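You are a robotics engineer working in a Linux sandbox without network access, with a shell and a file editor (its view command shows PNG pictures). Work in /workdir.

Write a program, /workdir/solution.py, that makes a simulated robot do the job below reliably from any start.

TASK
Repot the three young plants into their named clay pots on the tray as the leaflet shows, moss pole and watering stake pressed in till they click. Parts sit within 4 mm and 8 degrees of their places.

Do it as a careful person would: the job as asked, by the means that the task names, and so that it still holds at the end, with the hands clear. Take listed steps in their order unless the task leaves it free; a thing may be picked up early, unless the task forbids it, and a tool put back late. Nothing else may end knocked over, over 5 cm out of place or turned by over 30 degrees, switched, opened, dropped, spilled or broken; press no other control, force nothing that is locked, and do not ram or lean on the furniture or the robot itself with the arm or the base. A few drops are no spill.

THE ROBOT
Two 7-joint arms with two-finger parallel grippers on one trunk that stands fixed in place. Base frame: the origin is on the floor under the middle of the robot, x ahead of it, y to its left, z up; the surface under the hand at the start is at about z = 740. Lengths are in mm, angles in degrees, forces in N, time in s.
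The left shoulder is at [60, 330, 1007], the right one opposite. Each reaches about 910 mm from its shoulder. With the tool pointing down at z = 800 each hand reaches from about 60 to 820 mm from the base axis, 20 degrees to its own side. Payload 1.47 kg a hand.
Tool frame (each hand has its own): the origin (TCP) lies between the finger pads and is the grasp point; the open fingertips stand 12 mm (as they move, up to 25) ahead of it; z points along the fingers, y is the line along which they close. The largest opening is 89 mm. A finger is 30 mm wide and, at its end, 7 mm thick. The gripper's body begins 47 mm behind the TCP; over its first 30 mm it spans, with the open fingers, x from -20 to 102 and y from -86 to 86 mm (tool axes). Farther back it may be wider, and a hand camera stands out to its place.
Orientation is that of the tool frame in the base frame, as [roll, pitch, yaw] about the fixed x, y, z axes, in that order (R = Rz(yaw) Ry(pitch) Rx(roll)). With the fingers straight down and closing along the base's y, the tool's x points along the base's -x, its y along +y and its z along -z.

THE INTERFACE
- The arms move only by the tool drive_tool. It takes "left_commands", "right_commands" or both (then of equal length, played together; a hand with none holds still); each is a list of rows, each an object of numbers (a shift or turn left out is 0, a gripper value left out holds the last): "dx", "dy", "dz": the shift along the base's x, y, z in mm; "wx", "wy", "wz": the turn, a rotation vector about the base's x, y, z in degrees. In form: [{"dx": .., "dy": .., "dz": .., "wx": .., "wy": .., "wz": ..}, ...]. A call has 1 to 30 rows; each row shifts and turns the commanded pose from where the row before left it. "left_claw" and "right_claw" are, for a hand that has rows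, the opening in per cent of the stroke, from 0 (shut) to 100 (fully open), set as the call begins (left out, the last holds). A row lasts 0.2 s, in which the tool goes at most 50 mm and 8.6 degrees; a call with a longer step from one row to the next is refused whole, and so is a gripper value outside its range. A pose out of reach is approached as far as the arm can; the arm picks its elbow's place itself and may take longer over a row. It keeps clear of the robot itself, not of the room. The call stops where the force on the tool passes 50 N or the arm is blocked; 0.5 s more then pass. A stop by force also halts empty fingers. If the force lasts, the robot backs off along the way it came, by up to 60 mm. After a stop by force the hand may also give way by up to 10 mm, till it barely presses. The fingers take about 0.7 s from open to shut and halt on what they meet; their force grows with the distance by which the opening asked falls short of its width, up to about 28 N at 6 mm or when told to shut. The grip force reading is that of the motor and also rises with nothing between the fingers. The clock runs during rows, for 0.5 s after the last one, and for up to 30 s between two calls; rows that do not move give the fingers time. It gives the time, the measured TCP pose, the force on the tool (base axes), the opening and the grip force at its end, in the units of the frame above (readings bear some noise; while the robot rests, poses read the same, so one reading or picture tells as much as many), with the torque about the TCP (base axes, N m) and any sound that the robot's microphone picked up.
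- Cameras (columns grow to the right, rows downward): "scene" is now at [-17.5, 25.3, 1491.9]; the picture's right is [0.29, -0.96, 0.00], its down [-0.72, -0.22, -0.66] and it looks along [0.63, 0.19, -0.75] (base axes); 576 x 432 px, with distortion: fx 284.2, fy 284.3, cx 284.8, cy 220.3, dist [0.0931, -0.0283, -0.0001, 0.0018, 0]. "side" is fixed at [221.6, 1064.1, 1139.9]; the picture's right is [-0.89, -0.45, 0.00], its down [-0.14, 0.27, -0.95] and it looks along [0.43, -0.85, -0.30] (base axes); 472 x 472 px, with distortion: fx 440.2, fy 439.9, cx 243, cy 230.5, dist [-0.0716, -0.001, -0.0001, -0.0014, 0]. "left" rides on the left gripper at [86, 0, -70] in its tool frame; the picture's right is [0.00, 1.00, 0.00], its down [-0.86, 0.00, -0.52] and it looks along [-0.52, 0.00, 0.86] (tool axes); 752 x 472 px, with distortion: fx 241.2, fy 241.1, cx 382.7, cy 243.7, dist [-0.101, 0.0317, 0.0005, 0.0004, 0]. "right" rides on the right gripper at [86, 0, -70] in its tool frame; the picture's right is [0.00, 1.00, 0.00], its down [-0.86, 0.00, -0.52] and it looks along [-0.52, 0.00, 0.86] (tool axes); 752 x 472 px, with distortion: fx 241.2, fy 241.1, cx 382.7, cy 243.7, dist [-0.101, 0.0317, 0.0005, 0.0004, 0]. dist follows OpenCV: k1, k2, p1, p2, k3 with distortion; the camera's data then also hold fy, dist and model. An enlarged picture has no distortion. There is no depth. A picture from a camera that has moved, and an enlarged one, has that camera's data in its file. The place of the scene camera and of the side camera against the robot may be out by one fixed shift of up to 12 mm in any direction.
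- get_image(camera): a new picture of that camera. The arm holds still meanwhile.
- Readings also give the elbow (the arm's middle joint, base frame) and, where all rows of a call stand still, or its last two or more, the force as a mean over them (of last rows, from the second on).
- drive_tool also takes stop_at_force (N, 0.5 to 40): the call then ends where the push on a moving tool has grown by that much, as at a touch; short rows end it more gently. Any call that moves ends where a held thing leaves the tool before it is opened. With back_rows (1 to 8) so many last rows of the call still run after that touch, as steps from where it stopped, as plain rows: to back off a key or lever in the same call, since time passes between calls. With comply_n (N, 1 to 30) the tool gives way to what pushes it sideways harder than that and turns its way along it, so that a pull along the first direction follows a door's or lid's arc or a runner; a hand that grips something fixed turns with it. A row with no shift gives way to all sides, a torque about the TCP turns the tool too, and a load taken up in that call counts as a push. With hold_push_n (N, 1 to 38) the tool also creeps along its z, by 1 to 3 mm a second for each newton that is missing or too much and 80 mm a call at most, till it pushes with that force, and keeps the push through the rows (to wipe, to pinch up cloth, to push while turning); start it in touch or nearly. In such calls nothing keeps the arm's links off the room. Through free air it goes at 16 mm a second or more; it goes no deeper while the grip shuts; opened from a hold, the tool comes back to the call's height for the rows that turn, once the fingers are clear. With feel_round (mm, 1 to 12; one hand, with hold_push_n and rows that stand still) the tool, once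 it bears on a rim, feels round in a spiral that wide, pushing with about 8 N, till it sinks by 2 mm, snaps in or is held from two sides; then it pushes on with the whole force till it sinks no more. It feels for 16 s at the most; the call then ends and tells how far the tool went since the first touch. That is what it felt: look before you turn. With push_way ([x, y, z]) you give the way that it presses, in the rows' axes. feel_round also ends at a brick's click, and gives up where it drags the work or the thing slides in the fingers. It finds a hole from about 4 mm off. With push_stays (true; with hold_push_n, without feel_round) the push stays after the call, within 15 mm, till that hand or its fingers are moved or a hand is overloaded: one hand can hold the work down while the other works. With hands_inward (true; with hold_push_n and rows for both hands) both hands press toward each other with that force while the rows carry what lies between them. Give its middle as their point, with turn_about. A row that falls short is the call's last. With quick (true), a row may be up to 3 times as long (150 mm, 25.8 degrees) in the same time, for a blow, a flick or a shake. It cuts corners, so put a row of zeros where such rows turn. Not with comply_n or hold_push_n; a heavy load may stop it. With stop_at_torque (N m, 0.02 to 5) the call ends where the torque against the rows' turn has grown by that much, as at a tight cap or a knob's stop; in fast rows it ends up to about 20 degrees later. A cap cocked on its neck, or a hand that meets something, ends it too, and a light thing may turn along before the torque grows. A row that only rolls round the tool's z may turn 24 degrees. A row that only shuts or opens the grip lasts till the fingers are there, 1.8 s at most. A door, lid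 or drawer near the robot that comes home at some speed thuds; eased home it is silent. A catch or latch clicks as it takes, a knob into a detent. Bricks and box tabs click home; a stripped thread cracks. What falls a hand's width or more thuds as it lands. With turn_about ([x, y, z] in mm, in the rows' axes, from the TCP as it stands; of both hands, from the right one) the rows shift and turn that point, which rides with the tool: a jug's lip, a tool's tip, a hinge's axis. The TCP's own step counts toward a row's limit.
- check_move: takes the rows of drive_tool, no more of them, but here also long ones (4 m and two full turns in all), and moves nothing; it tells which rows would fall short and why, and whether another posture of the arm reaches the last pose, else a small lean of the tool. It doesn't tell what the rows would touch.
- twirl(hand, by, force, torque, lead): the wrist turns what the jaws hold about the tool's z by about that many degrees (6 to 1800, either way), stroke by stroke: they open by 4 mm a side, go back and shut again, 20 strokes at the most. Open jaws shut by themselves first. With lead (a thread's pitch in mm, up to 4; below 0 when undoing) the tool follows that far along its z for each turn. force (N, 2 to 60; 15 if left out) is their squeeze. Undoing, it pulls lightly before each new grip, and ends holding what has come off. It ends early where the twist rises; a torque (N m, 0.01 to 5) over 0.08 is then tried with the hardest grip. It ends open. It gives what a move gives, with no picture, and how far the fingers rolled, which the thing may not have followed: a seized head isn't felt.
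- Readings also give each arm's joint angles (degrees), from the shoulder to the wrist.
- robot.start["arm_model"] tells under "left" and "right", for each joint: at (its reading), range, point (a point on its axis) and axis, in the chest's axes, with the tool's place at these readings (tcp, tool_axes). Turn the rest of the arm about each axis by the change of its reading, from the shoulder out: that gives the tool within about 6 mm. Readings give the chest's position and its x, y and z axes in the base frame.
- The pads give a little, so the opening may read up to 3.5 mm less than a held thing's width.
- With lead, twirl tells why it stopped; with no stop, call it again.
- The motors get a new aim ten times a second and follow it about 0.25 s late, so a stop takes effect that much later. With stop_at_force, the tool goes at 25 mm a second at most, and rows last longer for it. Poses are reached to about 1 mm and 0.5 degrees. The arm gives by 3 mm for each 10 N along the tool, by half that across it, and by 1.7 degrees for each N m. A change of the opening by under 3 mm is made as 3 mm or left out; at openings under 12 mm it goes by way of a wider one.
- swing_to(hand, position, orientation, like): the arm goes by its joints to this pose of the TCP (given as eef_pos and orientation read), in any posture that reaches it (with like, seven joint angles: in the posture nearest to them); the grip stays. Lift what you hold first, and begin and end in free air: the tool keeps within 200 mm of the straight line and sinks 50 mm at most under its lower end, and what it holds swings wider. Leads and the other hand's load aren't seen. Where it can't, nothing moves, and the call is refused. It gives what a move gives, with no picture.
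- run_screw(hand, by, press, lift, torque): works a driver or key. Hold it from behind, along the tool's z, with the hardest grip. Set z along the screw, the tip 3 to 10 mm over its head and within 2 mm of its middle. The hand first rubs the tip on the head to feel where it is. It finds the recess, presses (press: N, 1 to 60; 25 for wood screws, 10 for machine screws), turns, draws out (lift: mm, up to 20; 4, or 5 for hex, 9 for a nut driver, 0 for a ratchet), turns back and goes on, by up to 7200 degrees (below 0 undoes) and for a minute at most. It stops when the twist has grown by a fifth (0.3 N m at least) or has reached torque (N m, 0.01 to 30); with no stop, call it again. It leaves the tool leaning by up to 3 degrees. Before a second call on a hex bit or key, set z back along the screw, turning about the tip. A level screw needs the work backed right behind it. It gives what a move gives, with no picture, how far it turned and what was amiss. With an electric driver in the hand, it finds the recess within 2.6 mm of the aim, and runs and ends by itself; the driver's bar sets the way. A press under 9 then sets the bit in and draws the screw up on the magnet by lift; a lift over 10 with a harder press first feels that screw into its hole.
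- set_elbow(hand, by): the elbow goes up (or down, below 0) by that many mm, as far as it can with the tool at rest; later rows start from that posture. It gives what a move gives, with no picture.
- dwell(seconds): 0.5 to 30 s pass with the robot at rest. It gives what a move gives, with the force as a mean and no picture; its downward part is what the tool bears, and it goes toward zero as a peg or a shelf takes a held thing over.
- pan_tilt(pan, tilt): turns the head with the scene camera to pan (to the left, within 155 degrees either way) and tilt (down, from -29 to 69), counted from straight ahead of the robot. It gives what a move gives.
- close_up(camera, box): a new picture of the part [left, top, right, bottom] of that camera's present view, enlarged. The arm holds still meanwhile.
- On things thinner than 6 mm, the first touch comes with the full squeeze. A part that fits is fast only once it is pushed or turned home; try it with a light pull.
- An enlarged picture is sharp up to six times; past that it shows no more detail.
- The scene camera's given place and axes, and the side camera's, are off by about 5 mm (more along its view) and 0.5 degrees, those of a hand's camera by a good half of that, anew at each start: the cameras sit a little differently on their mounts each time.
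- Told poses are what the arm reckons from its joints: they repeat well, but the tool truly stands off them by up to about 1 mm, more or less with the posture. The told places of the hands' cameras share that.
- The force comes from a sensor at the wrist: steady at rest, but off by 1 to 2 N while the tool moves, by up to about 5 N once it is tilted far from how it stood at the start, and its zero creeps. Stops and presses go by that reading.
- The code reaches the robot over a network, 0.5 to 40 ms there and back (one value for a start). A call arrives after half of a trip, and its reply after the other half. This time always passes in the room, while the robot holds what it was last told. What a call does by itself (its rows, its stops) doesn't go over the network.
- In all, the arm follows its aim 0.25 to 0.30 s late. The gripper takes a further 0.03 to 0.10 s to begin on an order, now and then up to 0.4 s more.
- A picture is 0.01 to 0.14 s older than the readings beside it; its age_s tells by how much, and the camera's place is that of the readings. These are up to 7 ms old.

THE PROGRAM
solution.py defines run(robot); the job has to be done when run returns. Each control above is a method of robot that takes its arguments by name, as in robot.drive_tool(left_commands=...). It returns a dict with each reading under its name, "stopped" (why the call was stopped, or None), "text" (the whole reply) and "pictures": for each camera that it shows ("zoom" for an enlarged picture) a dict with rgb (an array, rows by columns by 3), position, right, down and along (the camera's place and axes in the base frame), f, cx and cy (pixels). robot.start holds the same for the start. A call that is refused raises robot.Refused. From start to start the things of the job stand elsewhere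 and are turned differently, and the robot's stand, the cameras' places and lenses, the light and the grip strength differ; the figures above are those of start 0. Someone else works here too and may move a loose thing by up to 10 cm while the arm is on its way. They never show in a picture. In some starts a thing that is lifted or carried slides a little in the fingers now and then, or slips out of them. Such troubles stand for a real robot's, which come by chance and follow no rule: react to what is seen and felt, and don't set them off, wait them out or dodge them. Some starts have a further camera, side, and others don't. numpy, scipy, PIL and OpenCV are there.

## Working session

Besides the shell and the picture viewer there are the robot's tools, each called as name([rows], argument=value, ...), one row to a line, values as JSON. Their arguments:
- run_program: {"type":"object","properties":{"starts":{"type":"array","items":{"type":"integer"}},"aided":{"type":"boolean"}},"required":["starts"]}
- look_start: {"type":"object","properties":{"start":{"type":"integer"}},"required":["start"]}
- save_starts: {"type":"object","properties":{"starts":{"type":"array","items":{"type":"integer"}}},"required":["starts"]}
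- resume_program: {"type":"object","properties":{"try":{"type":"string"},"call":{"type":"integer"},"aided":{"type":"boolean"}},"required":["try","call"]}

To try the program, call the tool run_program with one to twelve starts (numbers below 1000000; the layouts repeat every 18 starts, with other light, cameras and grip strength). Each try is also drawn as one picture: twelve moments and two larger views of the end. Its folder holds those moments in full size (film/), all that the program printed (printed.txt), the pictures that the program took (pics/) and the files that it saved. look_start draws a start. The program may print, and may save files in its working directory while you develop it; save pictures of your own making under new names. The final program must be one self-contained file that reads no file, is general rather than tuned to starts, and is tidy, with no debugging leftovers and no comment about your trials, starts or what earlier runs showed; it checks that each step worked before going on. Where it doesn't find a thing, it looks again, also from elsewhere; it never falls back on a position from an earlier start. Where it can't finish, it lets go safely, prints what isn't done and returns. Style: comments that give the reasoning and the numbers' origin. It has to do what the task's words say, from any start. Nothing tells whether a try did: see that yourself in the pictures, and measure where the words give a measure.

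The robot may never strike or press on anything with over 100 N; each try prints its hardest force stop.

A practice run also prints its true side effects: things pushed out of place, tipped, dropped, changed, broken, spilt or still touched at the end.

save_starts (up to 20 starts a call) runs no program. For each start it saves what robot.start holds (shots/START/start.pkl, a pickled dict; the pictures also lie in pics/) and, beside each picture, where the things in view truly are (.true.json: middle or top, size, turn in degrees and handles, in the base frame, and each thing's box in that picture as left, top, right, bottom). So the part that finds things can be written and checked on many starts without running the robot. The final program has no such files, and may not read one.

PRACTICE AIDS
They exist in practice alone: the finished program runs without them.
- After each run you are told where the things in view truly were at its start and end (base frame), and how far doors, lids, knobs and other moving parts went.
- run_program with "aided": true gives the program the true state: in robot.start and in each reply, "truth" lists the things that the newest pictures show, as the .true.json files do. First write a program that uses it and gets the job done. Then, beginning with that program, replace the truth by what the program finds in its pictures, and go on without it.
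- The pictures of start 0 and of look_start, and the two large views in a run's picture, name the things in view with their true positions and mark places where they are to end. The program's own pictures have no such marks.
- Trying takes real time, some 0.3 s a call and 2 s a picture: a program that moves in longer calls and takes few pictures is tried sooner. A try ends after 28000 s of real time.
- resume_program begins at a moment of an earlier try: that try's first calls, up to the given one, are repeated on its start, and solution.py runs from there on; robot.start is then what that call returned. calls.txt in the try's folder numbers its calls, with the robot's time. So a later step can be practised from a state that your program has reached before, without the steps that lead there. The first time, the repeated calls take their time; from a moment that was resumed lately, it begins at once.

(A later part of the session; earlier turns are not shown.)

```bash
cd /workdir && cat src/60_routes.py src/65_hands.py
```

```text
# ---------------------------------------------------------------- routes

class Space:
    """What a hand and its load have to keep clear of: a cloud of surface points, and the bench."""

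    def __init__(self, clouds, bench):
        self.tree = cKDTree(np.vstack(clouds), balanced_tree=False)
        self.bench = bench

    def gaps(self, balls, floor=True):
        """The least gap for each set of balls [n, m, 4]; gaps over 40 mm all count as 40."""
        centres, radii = balls[..., :3], balls[..., 3]
        gap = np.full(radii.shape, 40.0)
        for part, widest in ((radii <= 14, 14), (radii > 14, 62)):
            if part.any():
                gap[part] = self.tree.query(centres[part], distance_upper_bound=widest + 40)[0] - radii[part]
        if floor:
            gap = np.minimum(gap, centres[..., 2] - radii - self.bench)
        return np.minimum(gap.min(-1), 40.0)


def placed(tools, balls):
    tools = np.asarray(tools).reshape(-1, 4, 4)
    centres = np.einsum("nij,mj->nmi", tools[:, :3, :3], balls[:, :3]) + tools[:, None, :3, 3]
    return np.concatenate([centres, np.broadcast_to(balls[None, :, 3:], centres.shape[:2] + (1,))], -1)


class Leg:
    """A straight move. A level leg turns about the vertical, which keeps a load upright; any other
    turns the fingers' direction the short way and rolls about it. laps adds whole turns."""

    def __init__(self, start, end, level=False, laps=0):
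        self.start, self.end, self.level, self.laps = start, end, level, laps
        A, B = start[:3, :3], end[:3, :3]
        self.axis = UP if level else A[:, 2]
        moved = B @ A.T @ self.axis
        cross = np.cross(self.axis, moved)
        self.swing = unit(cross) * np.arctan2(norm(cross), self.axis @ moved)
        rest = Rotation.from_rotvec(-self.swing).as_matrix() @ B @ A.T
        self.twist = Rotation.from_matrix(rest).as_rotvec() @ self.axis + 2 * np.pi * laps
        self.length = norm(end[:3, 3] - start[:3, 3])
        self.angle = np.degrees(np.hypot(self.twist, norm(self.swing)))

    def at(self, shares):
        shares = np.asarray(shares, float)[:, None]
        turn = Rotation.from_rotvec(shares * self.swing) * Rotation.from_rotvec(shares * self.twist * self.axis)
        tools = np.tile(np.eye(4), (len(shares), 1, 1))
        tools[:, :3, :3] = turn.as_matrix() @ self.start[:3, :3]
        tools[:, :3, 3] = self.start[:3, 3] + shares * (self.end[:3, 3] - self.start[:3, 3])
        return tools

    def steps(self, shift=14.0, turn=4.0):
        count = int(max(1, np.ceil(self.length / shift), np.ceil(self.angle / turn)))
        return self.at(np.arange(1, count + 1) / count)

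    def paced(self, shift, turn):
        """One pose a row, the first and last rows shorter so that nothing is jerked."""
        need = max(self.length / shift, self.angle / turn, 0.01)
        count = int(np.ceil(need + 1)) if need > 1 else 1 + (need > 0.4)
        pace = np.minimum(1.0, np.minimum(np.arange(count) + 1, count - np.arange(count)) / 2)
        return self.at(np.cumsum(pace) / pace.sum())

    def effort(self):
        return np.hypot(self.length, 4 * self.angle) + 40


def chain_of(poses, level=False):
    return [Leg(a, b, level) for a, b in zip(poses, poses[1:])]


def level_legs(start, end):
    """The two ways round between two poses of an upright load, the shorter first."""
    return sorted((Leg(start, end, True, laps) for laps in (0, 1, -1)), key=Leg.effort)[:2]


def reversed_legs(legs):
    return [Leg(leg.end, leg.start, leg.level, leg.laps * -1) for leg in legs[::-1]]


class Router:
    """Tries ways for one arm, with the given balls round its tool, on the model of the arm and the bench.
    Plans are made with full margins; ease (0 to 1) gives them up where things turned out otherwise."""

    # A swing sinks by 50 mm at most, and the tallest part tops out at 1020.
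    HIGH = 1130.0

    def __init__(self, kinematics, space, balls, ease=0.0):
        self.kinematics, self.space, self.balls, self.ease = kinematics, space, balls, ease
        self.ends = []

    def set_ends(self, *poses):
        """Right over these poses the way may be as tight as they are; the margin grows with the distance."""
        self.ends = [(T[:2, 3], min(self.space.gaps(placed(T, self.balls))[0] - 1.5, 4.0) - 4 * self.ease) for T in poses]

    def trace(self, q, legs):
        """The arm's angles after the legs, or None if it can't follow them."""
        for leg in legs:
            trail = self.kinematics.follow(q, leg.steps())
            if trail is None or not self.kinematics.allows(trail[2], 240 - 60 * self.ease).all():
                return None
            if np.any(self.space.gaps(arm_balls(leg.steps(), *trail[1:])) < 6 - 10 * self.ease):
                return None
            q = trail[0][-1]
        return q

    def clear(self, legs):
        tools = np.concatenate([leg.steps() for leg in legs])
        need = np.full(len(tools), 15 - 9 * self.ease)
        for position, gap in self.ends:
            need = np.minimum(need, gap + 0.15 * np.linalg.norm(tools[:, :2, 3] - position, axis=1))
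        return all(np.all(self.space.gaps(placed(tools[part], self.balls)) >= need[part])
                   for part in (slice(len(tools) // 2, len(tools) // 2 + 1), slice(None, None, 5), slice(None)))

    def inward(self, T, by):
        return shifted(T, by * unit((self.kinematics.shoulder - T[:3, 3]) * (1, 1, 0)))

    def climbs(self, q, start):
        """Ways from start up into free air, the plainest first, each with the angles at its top."""
        self.set_ends(start)
        if start[2, 3] > self.HIGH - 5:
            yield [], q
        for back, rise in ((0, 0), (0, 60), (50, 0), (0, 130), (50, 60), (100, 0), (100, 100)):
            knee = shifted(start @ pose((0, 0, -back)), rise * UP)
            for pull in (0, 70, 140, 220, -70):
                top = self.inward(shifted(knee, max(self.HIGH - knee[2, 3], 10) * UP), pull)
                legs = chain_of([start, knee, top] if back or rise else [start, top])
                end = self.trace(q, legs) if top[0, 3] > 230 and self.clear(legs) else None
                if end is not None:
                    yield legs, end

    def descents(self, poses):
        """Ways down from free air through the poses, found backward from a good posture at the last one:
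        (angles at the top, legs to the first pose, angles at the last)."""
        onward = chain_of(poses)
        for posture in self.kinematics.postures(poses[-1]):
            q = self.trace(posture, reversed_legs(onward))
            for legs, top in self.climbs(q, poses[0]) if q is not None else ():
                end = self.trace(top, reversed_legs(legs) + onward)
                if end is not None:
                    yield top, reversed_legs(legs), end
                    break

    def carry(self, q, start, goal, then):
        """A way that keeps the load upright: straight, or up, across and down, also bowed toward the shoulder.
        From its end the arm has to be able to follow the poses in then. Gives the legs and the angles after those."""
        self.set_ends(start, goal)
        heights = max(start[2, 3], goal[2, 3]) + np.array([0, 40, 80, 125, 175, 230, 290])
        for whole in level_legs(start, goal):
            routes, failures = [], 0
            for height in heights:
                a, b = (shifted(T, (height - T[2, 3]) * UP) for T in (start, goal))
                for bow in (0, 80, 160, -70):
                    middle = self.inward(whole.at([0.5])[0], bow)
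                    middle[2, 3] = height
                    routes += [[start, first, middle, last, goal] for first in (start, a) for last in (goal, b)]
            routes = np.array(routes)
            routes = routes[np.isfinite(self.kinematics.best(routes[:, 1:4], 12.0)[-1][:, int(q[5] < 0)]).reshape(-1, 3).all(1)]
            spans = np.linalg.norm(np.diff(routes[..., :3, 3], axis=1), axis=-1)
            for k in np.argsort((spans + 30 * (spans > 0.5)).sum(1)):
                legs = [leg for leg in chain_of(routes[k], True) if leg.length > 0.5 or leg.angle > 0.2]
                if failures < 5 and (not legs or self.clear(legs)):
                    end = self.trace(q, legs + chain_of([goal, *then]))
                    if end is not None:
                        return legs, end
                    failures += 1
        return None, None

    def swings(self, start, goal):
        """Ways between two postures in free air, as the postures to swing to in turn. The joints move evenly, if need
        be by way of a more upright arm; each stretch is so short that the robot has no cause to seek its own way."""
        for upright_share in (0, 0.25, 0.5, 0.75):
            middle = (start + goal) / 2 * (1 - upright_share * np.array([0, 1, 0, 1, 0, 0, 0]))
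            path = np.vstack([np.linspace(start, middle, 21), np.linspace(middle, goal, 21)[1:]])
            tools, points, axes = (np.array(part) for part in zip(*map(self.kinematics.chain, path)))
            links = arm_balls(tools, points[:, 3], points[:, 4], axes[:, 4])
            if min(self.space.gaps(placed(tools, self.balls))[3:-3].min() - 30, self.space.gaps(links)[3:-3].min() - 15) < 0:
                continue
            tips, stops = tools[:, :3, 3], [0]
            while stops[-1] < 40:
                i = stops[-1]
                stops.append(next(j for j in range(20 if upright_share and i < 20 else 40, i, -1)
                                  if np.linalg.norm(tips[i:j + 1] - np.linspace(tips[i], tips[j], j - i + 1), axis=1).max() < 170
                                  and tips[i:j + 1, 2].min() > min(tips[i, 2], tips[j, 2]) - 40))
            yield path[stops[1:]]


# ---------------------------------------------------------------- moving a hand

class Trouble(Exception):
    """A step did not go as it should."""


class Hand:
    STROKE = 88.8

    def __init__(self, rig, name, side):
        self.rig, self.name, self.side = rig, name, side
        self.kinematics = Kinematics(rig.state["arm_model"][name], np.array(rig.state["chest position"]))
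        self.gape = self.STROKE
        self.load, self.hold, self.heard = None, None, []
        # Beside the bench, where the arm hides nothing from the head and is out of the other's way.
        self.rest = pose((220, 800 * side, 1130), tool_axes(65 * side, 20, 90 * side))

    def reading(self, key):
        return np.array(self.rig.state[f"{self.name}_{key}"], float)

    @property
    def tool(self):
        return pose(self.reading("eef_pos"), Rotation.from_euler("xyz", self.reading("orientation"), degrees=True).as_matrix())

    @property
    def angles(self):
        return self.reading("joint angles")

    @property
    def opening(self):
        return float(self.reading("opening"))

    def balls(self):
        if self.load is None:
            return hand_balls(self.gape)
        return np.vstack([hand_balls(round(self.opening)), placed(self.hold, self.load.balls)[0]])

    def call(self, rows, **options):
        self.rig.state = self.rig.robot.drive_tool(**{self.name + "_commands": rows}, **options)
        self.heard += [line for line in self.rig.state["text"].splitlines() if line.startswith("heard")]
        if self.load is not None:
            self.load.T = self.tool @ self.hold
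        return self.rig.state["stopped"]

    def drive(self, tools, **options):
        """Through the poses, one a row, and one row at rest. Gives why it was stopped, or None."""
        tools = [self.tool, *tools]
        rows = [dict(zip(("dx", "dy", "dz", "wx", "wy", "wz"), np.r_[b[:3, 3] - a[:3, 3], turn_between(a, b)].tolist()))
                for a, b in zip(tools, tools[1:])] + [{}]
        for part in np.array_split(np.array(rows), (len(rows) + 29) // 30):
            stopped = self.call(list(part), **options)
            if stopped:
                return stopped
        return None

    def follow(self, legs, pace=(44.0, 7.8), **options):
        stopped = self.drive([tool for leg in legs for tool in leg.paced(*pace)], **options)
        if stopped:
            raise Trouble(f"the {self.name} arm was stopped: {stopped}")
        if norm(self.tool[:3, 3] - legs[-1].end[:3, 3]) > 8 or norm(turn_between(self.tool, legs[-1].end)) > 4:
            raise Trouble(f"the {self.name} arm fell short")

    def glide(self, goal, pace=(22.0, 5.0), **options):
        self.follow([Leg(self.tool, goal)], pace, **options)

    def settle(self, goal):
        """A move ends up to 1.5 mm off; a second, short one takes that out."""
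        for _ in range(2):
            if norm(self.tool[:3, 3] - goal[:3, 3]) > 0.5 or norm(turn_between(self.tool, goal)) > 0.25:
                self.glide(goal)

    def feel(self, goal, force, step=5.0):
        """Straight toward goal till the push grows by force. True if something was touched."""
        return bool(self.drive(Leg(self.tool, goal).steps(step, 2.0), stop_at_force=force))

    def claw(self, gape):
        return {self.name + "_claw": float(np.clip(100 * gape / self.STROKE, 0, 100))}

    def set_claw(self, gape):
        self.gape = gape
        self.call([{}], **self.claw(gape))

    def swing(self, angles):
        goal = self.kinematics.chain(angles)[0]
        orientation = Rotation.from_matrix(goal[:3, :3]).as_euler("xyz", degrees=True)
        self.rig.state = self.rig.robot.swing_to(hand=self.name, position=goal[:3, 3].tolist(),
                                                 orientation=orientation.tolist(), like=np.array(angles).tolist())
        if self.rig.state["stopped"]:
            raise Trouble(f"the {self.name} arm was stopped: {self.rig.state['stopped']}")
```

```bash
cd /workdir && cat src/70_plans.py src/72_mount.py src/74_finding.py
```

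```text
# ---------------------------------------------------------------- choosing a grip

class Bench:
    """The parts as last seen, and the fixed things round them."""

    def __init__(self):
        self.tray, self.pack, self.block = Tray(), Pack(), Block()
        self.pots = [Pot("terracotta pot", 25), Pot("cream pot", 29), Pot("slate pot", 33)]
        self.discs = [Disc() for _ in range(3)]
        self.plants = make_plants()
        self.pole = Cane("moss pole", [(12.3, 32), (12.3, 222)], 205.0)
        self.stake = Cane("watering stake", [(8, 32), (8, 76), (14, 94), (14, 124)], 70.0)
        self.things = [self.tray, self.pack, self.block, *self.pots, *self.discs, *self.plants, self.pole, self.stake]
        # The robot's columns and mast with the margin that it keeps, the fence, and the neighbours' kits.
        self.fixed = [lathe([(90, 740), (90, 1090), (0, 1090)], (60, y), 14) for y in (330, -330)] + [
            lathe([(70, 740), (70, 1550)], (-60, 0), 14), sheet((960, -900, BENCH), (0, 1800, 0), (0, 0, 700), 15),
            sheet((835, -370, BENCH), (0, -400, 0), (110, 0, 270), 12), slab((665, -425), 330, 230, 25),
            slab((665, -690), 330, 300, 150), slab((620, 940), 440, 300, 150)]

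    def clouds(self, without=()):
        """The leaflet leans back from just behind the tray; its place along the tray varies, so it counts as 600 wide."""
        x, y, _ = self.tray.at if self.tray.T is not None else (720, 150, 0)
        leaflet = [sheet((min(x + 105, 815), y - 130, BENCH), edge, (110, 0, 270), 9) for edge in ((0, 600, 0), (190, 0, 0))]
        return self.fixed + leaflet + [thing.points() for thing in self.things if thing.T is not None and thing not in without]

    def space(self, without=(), extra=()):
        return Space(self.clouds(without) + list(extra), BENCH)


class Move:
    """One part carried by one hand: the tool's pose in the part's frame, where the part is taken and set down,
    and the ways (in the tool's frame) by which the open hand comes and leaves."""

    def __init__(self, hand, thing, k, source, target, way_in, way_out):
        self.hand, self.thing, self.k, self.source, self.target = hand, thing, k, source, target
        self.grip, self.width, _ = (column[k] for column in thing.grip_table())
        self.gape, self.release = self.width + np.array(thing.slack)
        self.way_in, self.way_out, self.descent, self.final = way_in, way_out, None, True

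    def pick_poses(self):
        grasp = self.source @ self.grip
        return [grasp @ pose(self.way_in), grasp, shifted(grasp, self.thing.lift_at(self.source) * UP)]

    def put_poses(self):
        seat = self.target @ self.grip
        return [shifted(seat, self.thing.lift_at(self.target) * UP), seat, seat @ pose(self.way_out)]


class Planner:
    WAY, LEAST_GAP, FAIR = 70.0, 2.0, 14.0

    def __init__(self, bench, thing):
        self.bench, self.thing = bench, thing
        self.grips, self.widths, self.dislike = thing.grip_table()
        self.others, self.own = bench.space(without=[thing]), Space([thing.cloud], -1000)
        self.known = {}
        grid = np.array([(x, y, BENCH) for x in (420, 490, 560, 630, 700) for y in range(-250, 620, 70)])
        columns = np.array([[(x, y, BENCH + z, 60) for z in (30, 130, 230)] for x, y, _ in grid])
        self.spots = [upright(*spot, yaw) for spot in grid[self.others.gaps(columns, floor=False) > 20]
                      for yaw in (range(0, 360, 20) if len(thing.turns) < 3 else [0])]

    def access(self, k, T, leaving):
        """With the part at T: the least gap round the hand at grip k, on its best way to it, and that way."""
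        grip, gape = self.grips[k], self.widths[k] + self.thing.slack[leaving]
        key = (np.round(T @ grip, 2) + 0.0).tobytes(), gape
            opened, shut = hand_balls(gape), hand_balls(self.widths[k])
            gap, best = self.others.gaps(placed(T @ grip, opened))[0], (-1.0, None)
            if gap >= self.LEAST_GAP:
                rising = [shifted(T @ grip, z * UP) for z in np.linspace(0, self.thing.lift_at(T), 4)]
                gap = min(gap, self.others.gaps(placed(rising, shut)).min())
                for way in (-grip[:3, 2], unit(UP - grip[:3, 2]), unit(-grip[:3, 2] * (1, 1, 0.01)), UP):
                    path = np.array([shifted(grip, share * self.WAY * way) for share in (0, 0.1, 0.2, 0.35, 0.5, 0.75, 1)])
                    least = min(gap, self.own.gaps(placed(path, opened)).min(), self.others.gaps(placed(T @ path, opened)).min())
                    if least > best[0] + 1.0:
                        best = (least, self.WAY * way @ grip[:3, :3])
                    if least > min(gap - 1, 7):
                        break
            self.known[key] = best

    def comfort(self, hand, places, which):
        """For [place, grip of which, bend of the wrist]: the arm's cost there or lifted off it, and joints 5 and 7."""
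        low, high = np.split(self.postures(hand, [*places, *(shifted(T, self.thing.lift_at(T) * UP) for T in places)], which), 2)
        low[..., 0] = np.maximum(low[..., 0], high[..., 0])
        return low

    def postures(self, hand, places, which):
        """The cost is inf where the arm can't reach or its links would touch something."""
        tools = (np.array(places)[:, None] @ self.grips[which][None]).reshape(-1, 4, 4)
        # On a round part many pairs of place and grip come to the same pose of the tool.
        _, first, same = np.unique(np.round(tools, 2).reshape(-1, 16) + 0.0, axis=0, return_index=True, return_inverse=True)
        tools = tools[first]
        table = np.tile([np.inf, 0, 0], (len(tools), 2, 1))
        flange = tools[:, :3, 3] - norm(hand.kinematics.hand) * tools[:, :3, 2]
        near = np.flatnonzero(np.linalg.norm(flange - hand.kinematics.shoulder, axis=1) < hand.kinematics.stretch + 80)
        for part in np.array_split(near, len(near) // 500 + 1) if len(near) else ():
            q, elbows, wrists, forearms, cost = hand.kinematics.best(tools[part], 12.0)
            fine = np.nonzero(np.isfinite(cost))
            if len(fine[0]):
                links = arm_balls(tools[part[fine[0]]], elbows[fine], wrists[fine], forearms[fine])
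                cost[fine] = np.where(self.others.gaps(links) > 8, cost[fine], np.inf)
            table[part] = np.stack([cost, q[..., 4], q[..., 6]], -1)
        return table[same.ravel()].reshape(len(places), -1, 2, 3)

    @staticmethod
    def effort(a, b):
        """The cost of going between two entries of comfort. A wrist that has to turn far runs into its stops."""
        return (a[..., 0] + b[..., 0] + np.sum(((a[..., 1:] - b[..., 1:]) / 130) ** 4, -1)).min(-1)

    @staticmethod
    def tightness(gap):
        return (max(10.0 - gap, 0.0) / 3.5) ** 2

    def moves(self, hands, source, targets, enough=25):
        """The best moves from source to any of the targets, as (cost, move)."""
        candidates, everything = [], np.arange(len(self.grips))
        for hand, extra in hands:
            first = self.comfort(hand, [source], everything)[0]
            which = np.flatnonzero(np.isfinite(first[..., 0]).any(1))
            if len(which):
                turn = np.array([wrap(yaw_of(target) - yaw_of(source)) / 150 for target in targets]) ** 2
                cost = self.effort(first[which], self.comfort(hand, targets, which)) + self.dislike[which] + extra + turn[:, None]
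                candidates += [(cost[j, i], hand, which[i], j) for j, i in zip(*np.nonzero(np.isfinite(cost)))]
        found = []
        for cost, hand, k, j in sorted(candidates, key=lambda entry: entry[0]):
            if len(found) >= enough and (cost > found[0][0] or len(found) >= 6 * enough):
                break
            gap_in, way_in = self.access(k, source, False)
            if gap_in >= self.LEAST_GAP:
                gap_out, way_out = self.access(k, targets[j], True)
                if gap_out >= self.LEAST_GAP:
                    move = Move(hand, self.thing, k, source, targets[j], way_in, way_out)
                    found.append((cost + self.tightness(gap_in) + self.tightness(gap_out), move))
                    found.sort(key=lambda entry: entry[0])
        return found

    def usable(self, hands, places, leaving, count):
        """The count best grips at any of the places, as (cost of the grip, hand, k, its entry of comfort)."""
        candidates, found = [], []
        for hand, extra in hands:
            table = self.comfort(hand, places, np.arange(len(self.grips)))
            cost = table[..., 0].min(-1) + self.dislike + extra
            candidates += [(cost[j, k], hand, k, j, table[j, k]) for j, k in zip(*np.nonzero(np.isfinite(cost)))]
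        for cost, hand, k, j, entry in sorted(candidates, key=lambda entry: entry[0]):
            gap, _ = self.access(k, places[j], leaving)
            if gap >= self.LEAST_GAP and not any(other[1:3] == (hand, k) for other in found):
                found.append((cost - entry[:, 0].min() + self.tightness(gap), hand, k, entry))
            if len(found) == count:
                break
        return found

    def on_spots(self, hand, k):
        """The entries of comfort for grip k at every free spot."""
        if (hand, k) not in self.known:
            self.known[hand, k] = self.comfort(hand, self.spots, [k])[:, 0]
        return self.known[hand, k]

    def stopovers(self, hands, source, targets, stops):
        """Moves to a free spot from which the part should reach a target with stops - 1 further stopovers,
        as (cost of the whole chain, move), the cheapest first."""
        starts, ends = self.usable(hands, [source], False, 14), self.usable(hands, targets, True, 14)
        if not (self.spots and starts and ends):
            return
        first, last = (np.array([cost + self.effort(entry, self.on_spots(hand, k)) for cost, hand, k, entry in grips])
                       for grips in (starts, ends))
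        rest = last.min(0)
        if stops > 1:
            tables = [self.on_spots(hand, k) for hand, _ in hands for k in range(0, len(self.grips), len(self.grips) // 8 + 1)]
            near = np.argsort(rest)[:60]
            rest = np.min([(self.effort(table[:, None], table[None, near]) + rest[near]).min(1) for table in tables], 0)
        way = sum(np.array([norm(spot[:3, 3] - T[:3, 3]) for spot in self.spots]) for T in (source, targets[0]))
        total = first.min(0) + rest + way / 400
        for j in np.argsort(total)[:80]:
            for i in np.argsort(first[:, j])[:3]:
                _, hand, k, _ = starts[i]
                gap, way_out = self.access(k, self.spots[j], True)
                if np.isfinite(first[i, j] + rest[j]) and gap >= self.LEAST_GAP:
                    yield total[j], Move(hand, self.thing, k, source, self.spots[j], self.access(k, source, False)[1], way_out)
                    break

    def turnable(self, move):
        """A quick test of the joints alone, before the costly one."""
        kinematics, (_, grasp, lifted), (above, seat, _) = move.hand.kinematics, move.pick_poses(), move.put_poses()
        for posture in kinematics.postures(grasp):
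            for whole in level_legs(lifted, above):
                middle = whole.at([0.5])[0]
                for bow, rise in ((70, 50), (-30, 140)):
                    top = shifted(middle, bow * unit((kinematics.shoulder - middle[:3, 3]) * (1, 1, 0)) + rise * UP)
                    legs = chain_of([grasp, lifted, top, above, seat], True)
                    if kinematics.follow(posture, np.concatenate([leg.steps(35, 8) for leg in legs])) is not None:
                        return True
        return False

    def rehearsed(self, move, ease=0.0):
        """True if the arm can be led through the whole move, from free air back to free air."""
        if not (ease or self.turnable(move)):
            return False
        kinematics, pick, put = move.hand.kinematics, move.pick_poses(), move.put_poses()
        before, after = (Router(kinematics, self.bench.space([self.thing], [apply(T, self.thing.cloud)]), hand_balls(gape), ease)
                         for T, gape in ((move.source, move.gape), (move.target, move.release)))
        load = placed(inverse(move.grip), self.thing.balls)[0]
        loaded = Router(kinematics, self.others, np.vstack([hand_balls(move.width), load]), ease)
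        for move.descent in before.descents(pick):
            _, angles = loaded.carry(move.descent[2], pick[2], put[0], put[1:])
            if angles is not None and any(True for _ in after.climbs(angles, put[2])):
                return True
        return False

    def renewed(self, move):
        """True if a move planned earlier still works, now that the part stands where it does."""
        move.source = self.thing.T
        gap, move.way_in = self.access(move.k, move.source, False)
        return gap >= self.LEAST_GAP and any(self.rehearsed(move, ease) for ease in (0.0, 0.5))

    def chain(self, hands, source, targets, stops, limit, tries):
        """A rehearsed list of moves with that many stopovers and a cost under limit, or an empty one."""
        moves = self.stopovers(hands, source, targets, stops) if stops else self.moves(hands, source, targets, tries)
        for cost, move in islice(moves, tries):
            if cost < limit and self.rehearsed(move):
                move.final = not stops
                rest = self.chain(hands, move.target, targets, stops - 1, limit, 4) if stops else []
                if rest or not stops:
                    return [move] + rest
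        return []

    def choose(self, hands, targets):
        """The moves that take the part to one of the targets. A stopover is better than a cramped grip."""
        for stops, limit in ((0, self.FAIR), (1, 2 * self.FAIR), (0, np.inf), (2, np.inf), (1, np.inf)):
            moves = self.chain(hands, self.thing.T, targets, stops, limit, 20)
            if moves:
                return moves
        return []


# ---------------------------------------------------------------- the hand cameras' mounts

# The mount as given; the true one is a few millimetres off it, anew at each start.
MOUNT = pose((86.3, 0, -70.3), Rotation.from_rotvec((-24.41, -24.41, 87.58), degrees=True).as_matrix())


def finger_outline():
    """Edges of the fully open fingers (dark on whatever lies behind) in the tool frame, measured on pictures."""
    edges = np.vstack([line_edge(a, b, across, -LIGHT, count) for a, b, across, count in (
        ((-8.9, 44.4, 10.05), (11.1, 44.4, 10.05), (0, -1, 1), 12), ((-13.6, 44.4, 4.1), (-13.6, 44.4, -23.9), (-1, -1, 0), 16),
        ((16.3, 51.4, 5.1), (16.3, 51.4, -1.9), (1, 1, 0), 6), ((15.7, 52.95, -7.9), (15.7, 52.9, -25.9), (1, 1, 0), 12),
        ((14.9, 47.5, 10.6), (14.9, 50, 10.6), (0, 0, 1), 5), ((7.1, 71.1, -39.9), (7.1, 79.8, -48.9), (0, 1, 1), 12))])
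    return np.vstack([edges, edges * np.r_[[1, -1, 1] * 3, 1, 1, 1]])


def true_mount(pictures):
    """The camera's pose on the tool, from where its pictures show the open fingers."""
    edges, views = finger_outline(), [View(picture, MOUNT) for picture in pictures]
    ticks = np.arange(-8, 8.1, 0.8)
    shifts = np.stack(np.meshgrid(ticks, ticks, ticks), -1).reshape(-1, 3)
    pixels, normal = views[0].pixels(edges[:, :3] + shifts[:, None]), edge_normals(views[0], np.eye(4), edges)[2]
    merit = sum(np.clip((view.colours(pixels + 2 * normal) - view.colours(pixels - 2 * normal)) @ LIGHT, -0.1, 0.3).sum(1) for view in views)
    fingers, _ = fit_outline([(view, edges) for view in views], pose(shifts[merit.argmax()]), (2, 2, 2, 0, 0, 0), (1.2, 1.0))
    return inverse(fingers) @ MOUNT


# ---------------------------------------------------------------- finding the parts in pictures

Fix = namedtuple("Fix", "T match count")
FAR_ABOVE = 2000 * UP


def screens_of(things, but):
    """The things as balls so large that no ray slips through between them."""
    return np.vstack([Thing.screens] + [placed(thing.T, thing.balls * (1, 1, 1, 3))[0] for thing in things
                                        if thing is not but and thing.T is not None])


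def sights_of(views, thing, T, others=()):
    """For each view, that part of the thing's outline at T which nothing hides."""
    screens = np.vstack([placed(T, thing.screens)[0], screens_of(others, thing)])
    outlines = [thing.outline(apply(inverse(T), view.eye)) for view in views]
    return [(view, outline[view.shows(apply(T, outline[:, :3]), screens)]) for view, outline in zip(views, outlines)]


def trial_turns(thing, turn, step):
    """Yaws so close that no point of the thing moves by more than one and a half steps between them."""
    pitch = np.degrees(1.5 * step / np.abs(thing.cloud[:, :2]).max())
    return [0.0] if thing.round else np.linspace(-turn, turn, 2 * int(turn / pitch) + 3)


def locate(views, thing, T, others, span=12.0, turn=8.0):
    """The thing standing upright within span (mm) and turn (degrees) of T. The count tells how many edge points are in sight."""
    step = max(span / 12, 1.0)
    for stage in ("search", "fit"):
        sights = sights_of(views, thing, T, others)
        count = sum(len(outline) for _, outline in sights)
        if count < 20:
            return Fix(T, 0.0, count)
        if stage == "search":
            T = search(sights, T, span, step, trial_turns(thing, turn, step))[0]
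    return Fix(*fit_outline(sights, T, (4, 4, 0, 0, 0, 4 * (not thing.round)), (2.0 * step, 2.0, 1.5)), count)


def hunt(views, thing, around, others, span, turn=0.0, count=3):
    """All the places within span of around where the thing matches, the best first."""
    outline, starts = thing.outline(FAR_ABOVE), []
    for group in [views] + [[view] for view in views] * thing.round:
        starts += search([(view, outline) for view in group], around, span, 2.5, trial_turns(thing, turn, 3.5), count)
    fixes = [locate(views, thing, T, others, 6.0, 5.0) for T in apart(starts, lambda T: T, 6.0)]
    return apart(sorted((fix for fix in fixes if fix.match > thing.sure), key=merit, reverse=True), lambda fix: fix.T, 40.0)


def merit(fix):
    """A match counts for less where little of the thing is in sight."""
    return fix.match * fix.count / (fix.count + 15)


def apart(entries, pose_of, distance):
    kept = []
    for entry in entries:
        if all(norm((pose_of(entry) - pose_of(other))[:2, 3]) > distance for other in kept):
            kept.append(entry)
    return kept


def warmth(views, T):
    """Red over blue on the far inner wall of a pot at T: most for terracotta, least for slate."""
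    wall, tones = circle_edge(47, 91, WARM), []
    for view in views:
        points = apply(T, wall[~facing(apply(inverse(T), view.eye), wall, -0.1), :3])
        tones += list(view.colours(view.pixels(points[view.shows(points)])) @ WARM)
    return np.median(tones) if tones else 0.0


def slots(views, T):
    """A disc's twelve dark slots as a wave round its top: the yaw nearest to that of T, and the depth in the clearest view."""
    points = np.vstack([ring(radius, Disc.THICK, 120) for radius in (16, 18, 20, 22)])
    wave, sums = np.exp(12j * np.arctan2(points[:, 1], points[:, 0])), [0j]
    for view in views:
        seen = view.shows(apply(T, points))
        if seen.sum() > 100:
            light = view.colours(view.pixels(apply(T, points[seen]))) @ LIGHT
            sums.append(np.mean((np.median(light) - light).clip(-0.3, 0.5) * wave[seen]))
    return yaw_of(T) + np.degrees(np.angle(sum(sums))) / 12, np.abs(sums).max()


def label_yaw(view, pot, T, others):
    """A pot's yaw (0 to 180) from the print on its collar: there the colour changes sharply from degree to degree."""
    aside = np.arange(-74.0, 75)
    angles = bearing(view.eye - T[:3, 3]) + aside
    points = T[:3, 3] + np.array([[54.4 * heading(angle) + z * UP for angle in angles] for z in (89, 90.5, 92, 93.5)])
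    colours = view.colours(view.pixels(points))
    # Toward the pot's sides the letters crowd together and blur: less change is asked for there, and it counts for less.
    frontal = np.cos(np.radians(aside)) ** 2
    change = np.linalg.norm(np.gradient(colours, axis=1), axis=-1).mean(0) / (0.04 + 0.12 * frontal)
    seen = frontal * view.shows(points[1], screens_of(others, pot))
    printed = np.minimum(ndimage.grey_closing(change, 5), 1) * seen
    yaws = np.arange(180.0)
    off_middle = np.abs(wrap(angles - yaws[:, None] - 90, 180))
    # The lettering is centred on the label, whose ends lie 41 degrees from its middle.
    score = (off_middle < pot.lettering) @ (printed - 0.45 * seen) + (np.abs(off_middle - 41) < 1.5) @ printed
    return yaws[ndimage.gaussian_filter1d(score, 1.5, mode="wrap").argmax()]


def track(view, thing, hold):
    """The held thing's pose in the tool's frame, in which the view is given too. It may have slid along the pads,
    and a plant may also have swivelled between them."""
    sights, fixes, swivel = sights_of([view], thing, hold), [], thing.swivel
    slides = [(0, 0, 0), (0, 0, 6), (0, 0, -6), (6, 0, 0), (-6, 0, 0)]
    turns = np.vstack([3 * np.eye(3), -3 * np.eye(3)]) if swivel > 1 else []
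    for change in [(*slide, 0, 0, 0) for slide in slides] + [(0, 0, 0, *turn) for turn in turns]:
        T = nudged(hold, np.array(change, float), np.zeros(3))
        T, _ = fit_outline(sights, T, (5, 1, 5, swivel, swivel, swivel), (5.0, 3.0, 1.5), np.zeros(3))
        fixes.append(Fix(T, match(sights, T), len(sights[0][1])))
    best = max(fixes, key=lambda fix: fix.match - 0.004 * norm(fix.T[:3, 3] - hold[:3, 3]))
    return Fix(*fit_outline(sights_of([view], thing, best.T), best.T, (2, 0.5, 2, *[swivel / 2] * 3), (2.0, 1.2), np.zeros(3)), best.count)
```

```bash
cd /workdir && cat src/80_job.py; echo ------; cat survey_tail.py; echo -----; cat truth_tail.py; echo ----; cat ed.py
```

```text
# ---------------------------------------------------------------- the job

class Job:
    def __init__(self, robot):
        self.robot, self.state = robot, robot.start
        self.hands = [Hand(self, "left", 1), Hand(self, "right", -1)]
        self.bench = Bench()

    def routers(self, hand):
        space = self.bench.space(without=[hand.load])
        return [Router(hand.kinematics, space, hand.balls(), ease) for ease in (0.0, 0.4, 1.0)]

    def rise(self, hand):
        legs = next((legs for router in self.routers(hand) for legs, _ in router.climbs(hand.angles, hand.tool)), None)
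        if legs is None:
            # Even the slimmest margins leave no way, so it is felt for: back along the fingers, then up.
            hand.feel(hand.tool @ pose((0, 0, -30)), 8.0)
            if hand.feel(shifted(hand.tool, (Router.HIGH - hand.tool[2, 3]) * UP), 8.0) or hand.tool[2, 3] < Router.HIGH - 60:
                raise Trouble(f"no free way up for the {hand.name} hand")
        elif legs:
            hand.follow(legs)

    def swing(self, hand, angles):
        self.rise(hand)
        for goals in ([angles], [hand.kinematics.postures(hand.rest)[0], angles]):
            if all(self.try_swings(hand, goal) for goal in goals):
                return
        raise Trouble(f"no free way to swing the {hand.name} arm")

    def try_swings(self, hand, goal):
        start = hand.angles
        if np.abs(start - goal).max() < 1:
            return True
        for stops in self.routers(hand)[0].swings(start, goal):
            try:
                for angles in stops:
                    hand.swing(angles)
                return True
            except self.robot.Refused:
                if np.abs(start - hand.angles).max() > 1:
                    break
        return False

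    def park(self, hand):
        if norm(hand.tool[:3, 3] - hand.rest[:3, 3]) > 20:
            self.swing(hand, hand.kinematics.postures(hand.rest)[0])

    def plan(self, thing, place):
        hands = [(hand, 0.5 * (norm(hand.tool[:3, 3] - hand.rest[:3, 3]) < 20)) for hand in self.hands]
        moves = Planner(self.bench, thing).choose(hands, [place @ upright(0, 0, thing.drop, turn) for turn in thing.turns])
        if not moves:
            raise Trouble(f"no grip found for the {thing.name}")
        return moves

    def pick(self, move):
        hand, thing = move.hand, move.thing
        for other in self.hands:
            if other is not hand:
                self.park(other)
        top, legs, _ = move.descent
        self.swing(hand, top)
        hand.gape = move.gape
        self.eyes.on_top(hand, thing)
        hand.follow(legs, **hand.claw(move.gape))
        self.eyes.before_pick(hand, thing)
        move.source = thing.T
        entry, grasp, lifted = move.pick_poses()
        hand.glide(Leg(entry, grasp).at([0.55])[0])
        if hand.feel(grasp, 5.0):
            raise Trouble(f"the fingers met something on their way to the {thing.name}")
        hand.settle(grasp)
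        hand.set_claw(0)
        if not move.width - 4.5 < hand.opening < move.width + 14:
            raise Trouble(f"the fingers did not close on the {thing.name}")
        hand.load, hand.hold = thing, inverse(hand.tool) @ thing.T
        self.eyes.gripped(hand)
        if hand.feel(shifted(hand.tool, 20 * UP), 14.0):
            raise Trouble(f"the {thing.name} sticks")
        hand.glide(lifted)
        self.eyes.lifted(hand)

    def put(self, move):
        hand, thing, final = move.hand, move.thing, move.final
        move.grip = inverse(hand.hold)
        above, seat, out = move.put_poses()
        ways = (router.carry(hand.angles, hand.tool, above, [seat])[0] for router in self.routers(hand))
        legs = next((legs for legs in ways if legs is not None), None)
        if legs is None:
            raise Trouble(f"no free way to carry the {thing.name}")
        if legs:
            hand.follow(legs, (32.0, 7.0))
        self.eyes.before_put(hand, move, final)
        above, seat, out = move.put_poses()
        near = shifted(seat, thing.guarded * UP)
        hand.glide(near)
        hand.settle(near)
        self.eyes.near_put(hand)
        if isinstance(thing, Cane) and final:
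            self.press(hand, seat)
        elif isinstance(thing, Plant) and final:
            self.thread(hand, seat)
        elif thing.drop and final:
            hand.feel(seat, 3.0)
        else:
            hand.feel(shifted(seat, -4 * UP), 5.0, 3.0)
        self.eyes.seated(hand, seat)
        hand.load = None
        hand.set_claw(move.release)
        thing.T = upright(*thing.at[:2], move.target[2, 3] - final * thing.drop, yaw_of(thing.T))
        out = hand.tool @ pose(move.way_out)
        hand.feel(Leg(hand.tool, out).at([0.3])[0], 6.0)
        hand.glide(out)
        self.eyes.after_put(hand, thing)

    def press(self, hand, seat):
        hand.feel(shifted(seat, -6 * UP), 3.0, 3.0)
        hand.heard.clear()
        for force in (10, 13, 16, 19, 22, 26):
            self.eyes.seated(hand, seat)
            hand.feel(shifted(hand.tool, -20 * UP), force, 1.5)
            if hand.heard:
                break

    def thread(self, hand, seat):
        for aside in [np.zeros(3), *ring(4.0, 0, 6), *ring(7.5, 0, 10)]:
            hand.glide(shifted(seat, aside + 29 * UP))
            hand.feel(shifted(seat, aside + 16 * UP), 3.0, 3.0)
            self.eyes.seated(hand, seat)
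            if hand.tool[2, 3] < seat[2, 3] + 18:
                break
        hand.feel(shifted(seat, -4 * UP), 5.0, 3.0)

    def set_aside(self):
        bench = self.bench
        hands = [(hand, 0) for hand in self.hands]
        for disc in bench.discs:
            now = [pot.T for pot in bench.pots]
            for k, pot in enumerate(bench.pots):
                pot.T = bench.tray.ring(k - 1)
            hemmed_in = not Planner(bench, disc).usable(hands, [disc.T], False, 1)
            for pot, T in zip(bench.pots, now):
                pot.T = T
            if hemmed_in:
                planner = Planner(bench, disc)
                for move in planner.chain(hands, disc.T, [T for T in planner.spots if T[0, 3] < 600], 0, np.inf, 20):
                    move.final = False
                    self.pick(move)
                    self.put(move)

    def bring(self, thing, place):
        if norm(thing.at - place[:3, 3]) < 6:
            return
        moves = self.plan(thing, place)
        for _ in range(5):
            if not moves:
                break
            move = moves.pop(0)
            self.pick(move)
            self.put(move)
            if moves and not Planner(self.bench, thing).renewed(moves[0]):
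                moves = self.plan(thing, place)

    def work(self):
        bench = self.bench
        self.eyes.survey()
        self.set_aside()
        for k, pot in enumerate(bench.pots):
            self.bring(pot, bench.tray.ring(k - 1))
        for disc, pot in zip(sorted(bench.discs, key=lambda disc: -disc.at[1]), bench.pots):
            self.bring(disc, upright(*pot.at + Pot.FLOOR * UP, yaw_of(bench.tray.T)))
        for k in (2, 1, 0):
            self.bring(bench.plants[k], upright(*bench.pots[k].at + (Pot.FLOOR + Disc.THICK) * UP, yaw_of(bench.tray.T) + 110 * (k == 2)))
        self.eyes.sockets()
        for cane, plant in ((bench.pole, bench.plants[0]), (bench.stake, bench.plants[2])):
            self.bring(cane, plant.T @ pose((*Plant.SOCKET, Plant.SOIL + 4 - Cane.PEG)))
        for hand in self.hands:
            self.park(hand)
        self.eyes.survey()
------

import pickle, traceback
LOG=[]
class Eyes:
    def __init__(s,job): s.job=job
def fill(b,tr):
    g=lambda n:[t for t in tr if n in t['name']]
def run(robot):
    j=Job(robot)
    def shot(tag,cam,box=None):
        r=robot.get_image(camera=cam) if box is None else robot.close_up(camera=cam,box=[int(b) for b in box])
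        LOG.append(dict(tag=tag,cam=cam,thing=None,pic=list(r['pictures'].values())[0],truth=r.get('truth'),state={k:v for k,v in j.state.items() if k not in('pictures','truth')},load=[]))
        return LOG[-1]
    def zoom(x,tag,p,half):
        v=View(x['pic']); c=v.pixels(np.array(p,float)); H,W=v.tone.shape[:2]; h=max(half/v.scale(np.array(p,float)),H/12); w=h*W/H
        c=np.clip(c,(w,h),(W-w,H-h)); return shot(tag,x['cam'],[c[0]-w,c[1]-h,c[0]+w,c[1]+h])
    try:
        for h in j.hands: h.glide(shifted(h.tool,(-20,0,1132-h.tool[2,3])),(40,7))
        for h in j.hands: j.park(h)
        j.state=robot.pan_tilt(pan=12,tilt=48)
        x=shot('scene','scene')
        for t in x['truth']:
            if 'windowsill pot' in t['name']: zoom(x,'label',t['centre'],75)
        L,R=j.hands
        for h,a,b in((L,480,450),(L,480,130),(R,540,-150)):
            if h is R: j.park(L)
            j.swing(h,h.kinematics.postures(pose((a,b,1150),tool_axes(0,24,180)))[0]); x=shot('over',h.name)
        p=[t for t in x['truth'] if 'young money' in t['name']]
        if p: zoom(x,'packzoom',p[0]['centre'],190)
    except Exception: print(traceback.format_exc()[-400:])
    pickle.dump(dict(start=robot.start,data=LOG),open('data.pkl','wb'))
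-----

import pickle, time, traceback
def fill(b,tr):
    g=lambda n:[t for t in tr if n in t['name']]
    P=lambda t,yaw=None:upright(*t['centre'][:2],t['foot_top_z'][0],t['yaw'] if yaw is None else yaw)
    t=g('tray')[0]; b.tray.T=P(t,wrap(t['yaw']+90,180)-90)
    for p in b.pots: p.T=P(g(p.name.split()[0]+' windowsill')[0])
    for d,p in zip(b.discs,b.pots): d.T=p.T@pose((0,0,5))
    for d,t in zip(b.discs,g('disc')): d.T=P(t)
    for p in b.plants: p.T=P(g(p.name)[0])@pose((0,9.2,0))
    b.pack.T=P(g('pack')[0],wrap(g('pack')[0]['yaw']+90,180)) if g('pack') else b.pack.T if b.pack.T is not None else upright(*b.plants[1].at[:2],740,yaw_of(b.plants[1].T))
    b.pole.T=P(g('pole')[0]); b.stake.T=P(g('stake')[0]); b.block.T=upright(*(b.pole.at+b.stake.at)[:2]/2,740,bearing(b.pole.at-b.stake.at))
LOG=[]; CALLS=[]; OUT=open('log.txt','w')
def say(*a): print(*a,file=OUT,flush=True)
class Spy:
    def __init__(s,r): s.r=r; s.start=r.start; s.Refused=r.Refused; s.truth=r.start.get('truth')
    def __getattr__(s,n):
        def f(**k):
            r=getattr(s.r,n)(**k); s.truth=r.get('truth')
            CALLS.append(dict(name=n,args={a:b for a,b in k.items() if 'commands' not in a},hand=[a[0] for a in k if 'commands' in a],**{a:b for a,b in r.items() if a not in('pictures',)}))
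            h=[l for l in r['text'].split('\n') if l.startswith('heard')]
            if h: say('  HEARD',h,len(CALLS))
            return r
        return f
class Eyes:
    def __init__(s,job): s.job=job
    def shot(s,tag,cam,thing=None,box=None):
        j=s.job; r=j.robot.get_image(camera=cam) if box is None else j.robot.close_up(camera=cam,box=box)
        LOG.append(dict(tag=tag,cam=cam,call=len(CALLS),thing=thing and j.bench.things.index(thing),pic=list(r['pictures'].values())[0],truth=r.get('truth'),state={k:v for k,v in j.state.items() if k not in('pictures','truth')},belief=[t.T for t in j.bench.things],load=[(h.load and j.bench.things.index(h.load),h.hold,h.gape) for h in j.hands]))
        return r['truth']
    def true_pose(s,tr,thing):
        c=[t for t in tr if all(w in t['name'] for w in thing.name.split())]
        if not c: say('   not in truth'); return None
        t=min(c,key=lambda t:norm(np.array(t['centre'][:2])-thing.at[:2]))
        T=upright(*t['centre'][:2],t['foot_top_z'][0],t['yaw'])@pose((0,9.2*isinstance(thing,Plant),0))
        say('   truth',t['centre'],'yaw',t['yaw'],'tilt',t['tilt'],'diff',(T[:3,3]-thing.at).round(1),round(wrap(t['yaw']-yaw_of(thing.T))))
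        return T
    def read(s,hand,tag):
        st=s.job.state; say(tag,hand.name,'call',len(CALLS),'t',st['t'],hand.tool[:3,3].round(1),'F',hand.reading('contact_force'),'op',hand.opening,(st['stopped'] or '')[:18])
    def overhead(s,hand,x,y,tag):
        j=s.job; T=pose((x,y,1150),tool_axes(0,31,180))
        j.swing(hand,hand.kinematics.postures(T)[0]) ; hand.set_claw(88.8); return s.shot(tag,hand.name)
    def survey(s):
        j=s.job; tr=s.shot('scene','scene')
        if j.state['t']<1:
            for h in j.hands: h.glide(shifted(h.tool,(-20,0,1132-h.tool[2,3])),(40,7))
        for h in j.hands: j.park(h)
        j.state=j.robot.pan_tilt(pan=12,tilt=48)
        s.shot('scene','scene'); s.shot('sceneL','scene',None,[110,130,330,295]); s.shot('sceneR','scene',None,[260,130,480,295])
        L,R=j.hands; tr=[]
        s.overhead(L,540,450,'over'); s.overhead(L,560,130,'over'); 
        if j.state['t']<60: s.shot('leaflet','left',None,[226,0,526,188])
        j.park(L); fill(j.bench,s.overhead(R,640,-100,'over'))
    def sockets(s):
        j=s.job; L,R=j.hands; j.park(R); x,y,_=j.bench.tray.at
        s.overhead(L,x-60,y+60,'socket'); s.overhead(L,x-60,y-60,'socket')
    def on_top(s,hand,thing):
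        s.read(hand,'--- top '+thing.name); s.true_pose(s.shot('top',hand.name,thing),thing)
    def before_pick(s,hand,thing):
        s.read(hand,'entry'); T=s.true_pose(s.shot('entry',hand.name,thing),thing)
        if T is not None and norm(T[:3,3]-thing.at)>12: raise Moved()
        if T is not None and norm(T[:3,3]-thing.at)>1.5: thing.T=upright(*T[:3,3],yaw_of(thing.T))
    def gripped(s,hand):
        g=inverse(hand.hold); s.read(hand,'gripped az %d tilt %d camup %d'%(bearing(g[:3,2]),180-lean_of(g),g[2,0]>0)); s.true_pose(s.shot('gripped',hand.name,hand.load),hand.load)
    def lifted(s,hand): s.read(hand,'lifted'); s.true_pose(s.shot('lifted',hand.name,hand.load),hand.load)
    def before_put(s,hand,move,final):
        s.read(hand,'above'); s.true_pose(s.shot('above',hand.name,hand.load),hand.load)
    def near_put(s,hand):
        if isinstance(hand.load,(Plant,Cane)): s.read(hand,'near'); s.true_pose(s.shot('near',hand.name,hand.load),hand.load); s.shot('near','scene',hand.load,[190,110,390,260])
    def seated(s,hand,seat): s.read(hand,'seated %s'%(hand.tool[:3,3]-seat[:3,3]).round(1))
    def after_put(s,hand,thing):
        s.read(hand,'out'); T=s.true_pose(s.shot('out',hand.name,thing),thing)
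        if T is not None: thing.T=T
class Moved(Exception): pass
_bring=Job.bring
def bring(job,thing,place):
    try: _bring(job,thing,place)
    except Moved:
        say('MOVED'); 
        if thing in job.bench.discs:
            keep=[d.T for d in job.bench.discs]; c=min([t for t in job.robot.truth if 'disc' in t['name']],key=lambda t:norm(np.array(t['centre'][:2])-thing.at[:2])); thing.T=upright(*c['centre'][:2],740,c['yaw'])
        else:
            keep=[d.T for d in job.bench.discs]; fill(job.bench,job.robot.truth)
            for d,T in zip(job.bench.discs,keep): d.T=T
        _bring(job,thing,place)
Job.bring=bring
def run(robot):
    job=Job(Spy(robot))
    try: job.work()
    except Exception: traceback.print_exc(file=OUT); print(traceback.format_exc()[-300:])
    pickle.dump(dict(start=robot.start,data=LOG,calls=CALLS),open('data.pkl','wb')); OUT.close()
----
def sub(f,a,b):
    import glob
    f=glob.glob(f'/workdir/src/{f}*.py')[0] if f.isdigit() else f
    s=open(f).read(); assert a in s,(f,a); open(f,'w').write(s.replace(a,b,1))
def between(f,a,b,new):
    import glob
    f=glob.glob(f'/workdir/src/{f}*.py')[0] if f.isdigit() else f
    s=open(f).read(); i=s.index(a); j=s.index(b,i) if b else len(s); open(f,'w').write(s[:i]+new+s[j:])
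```

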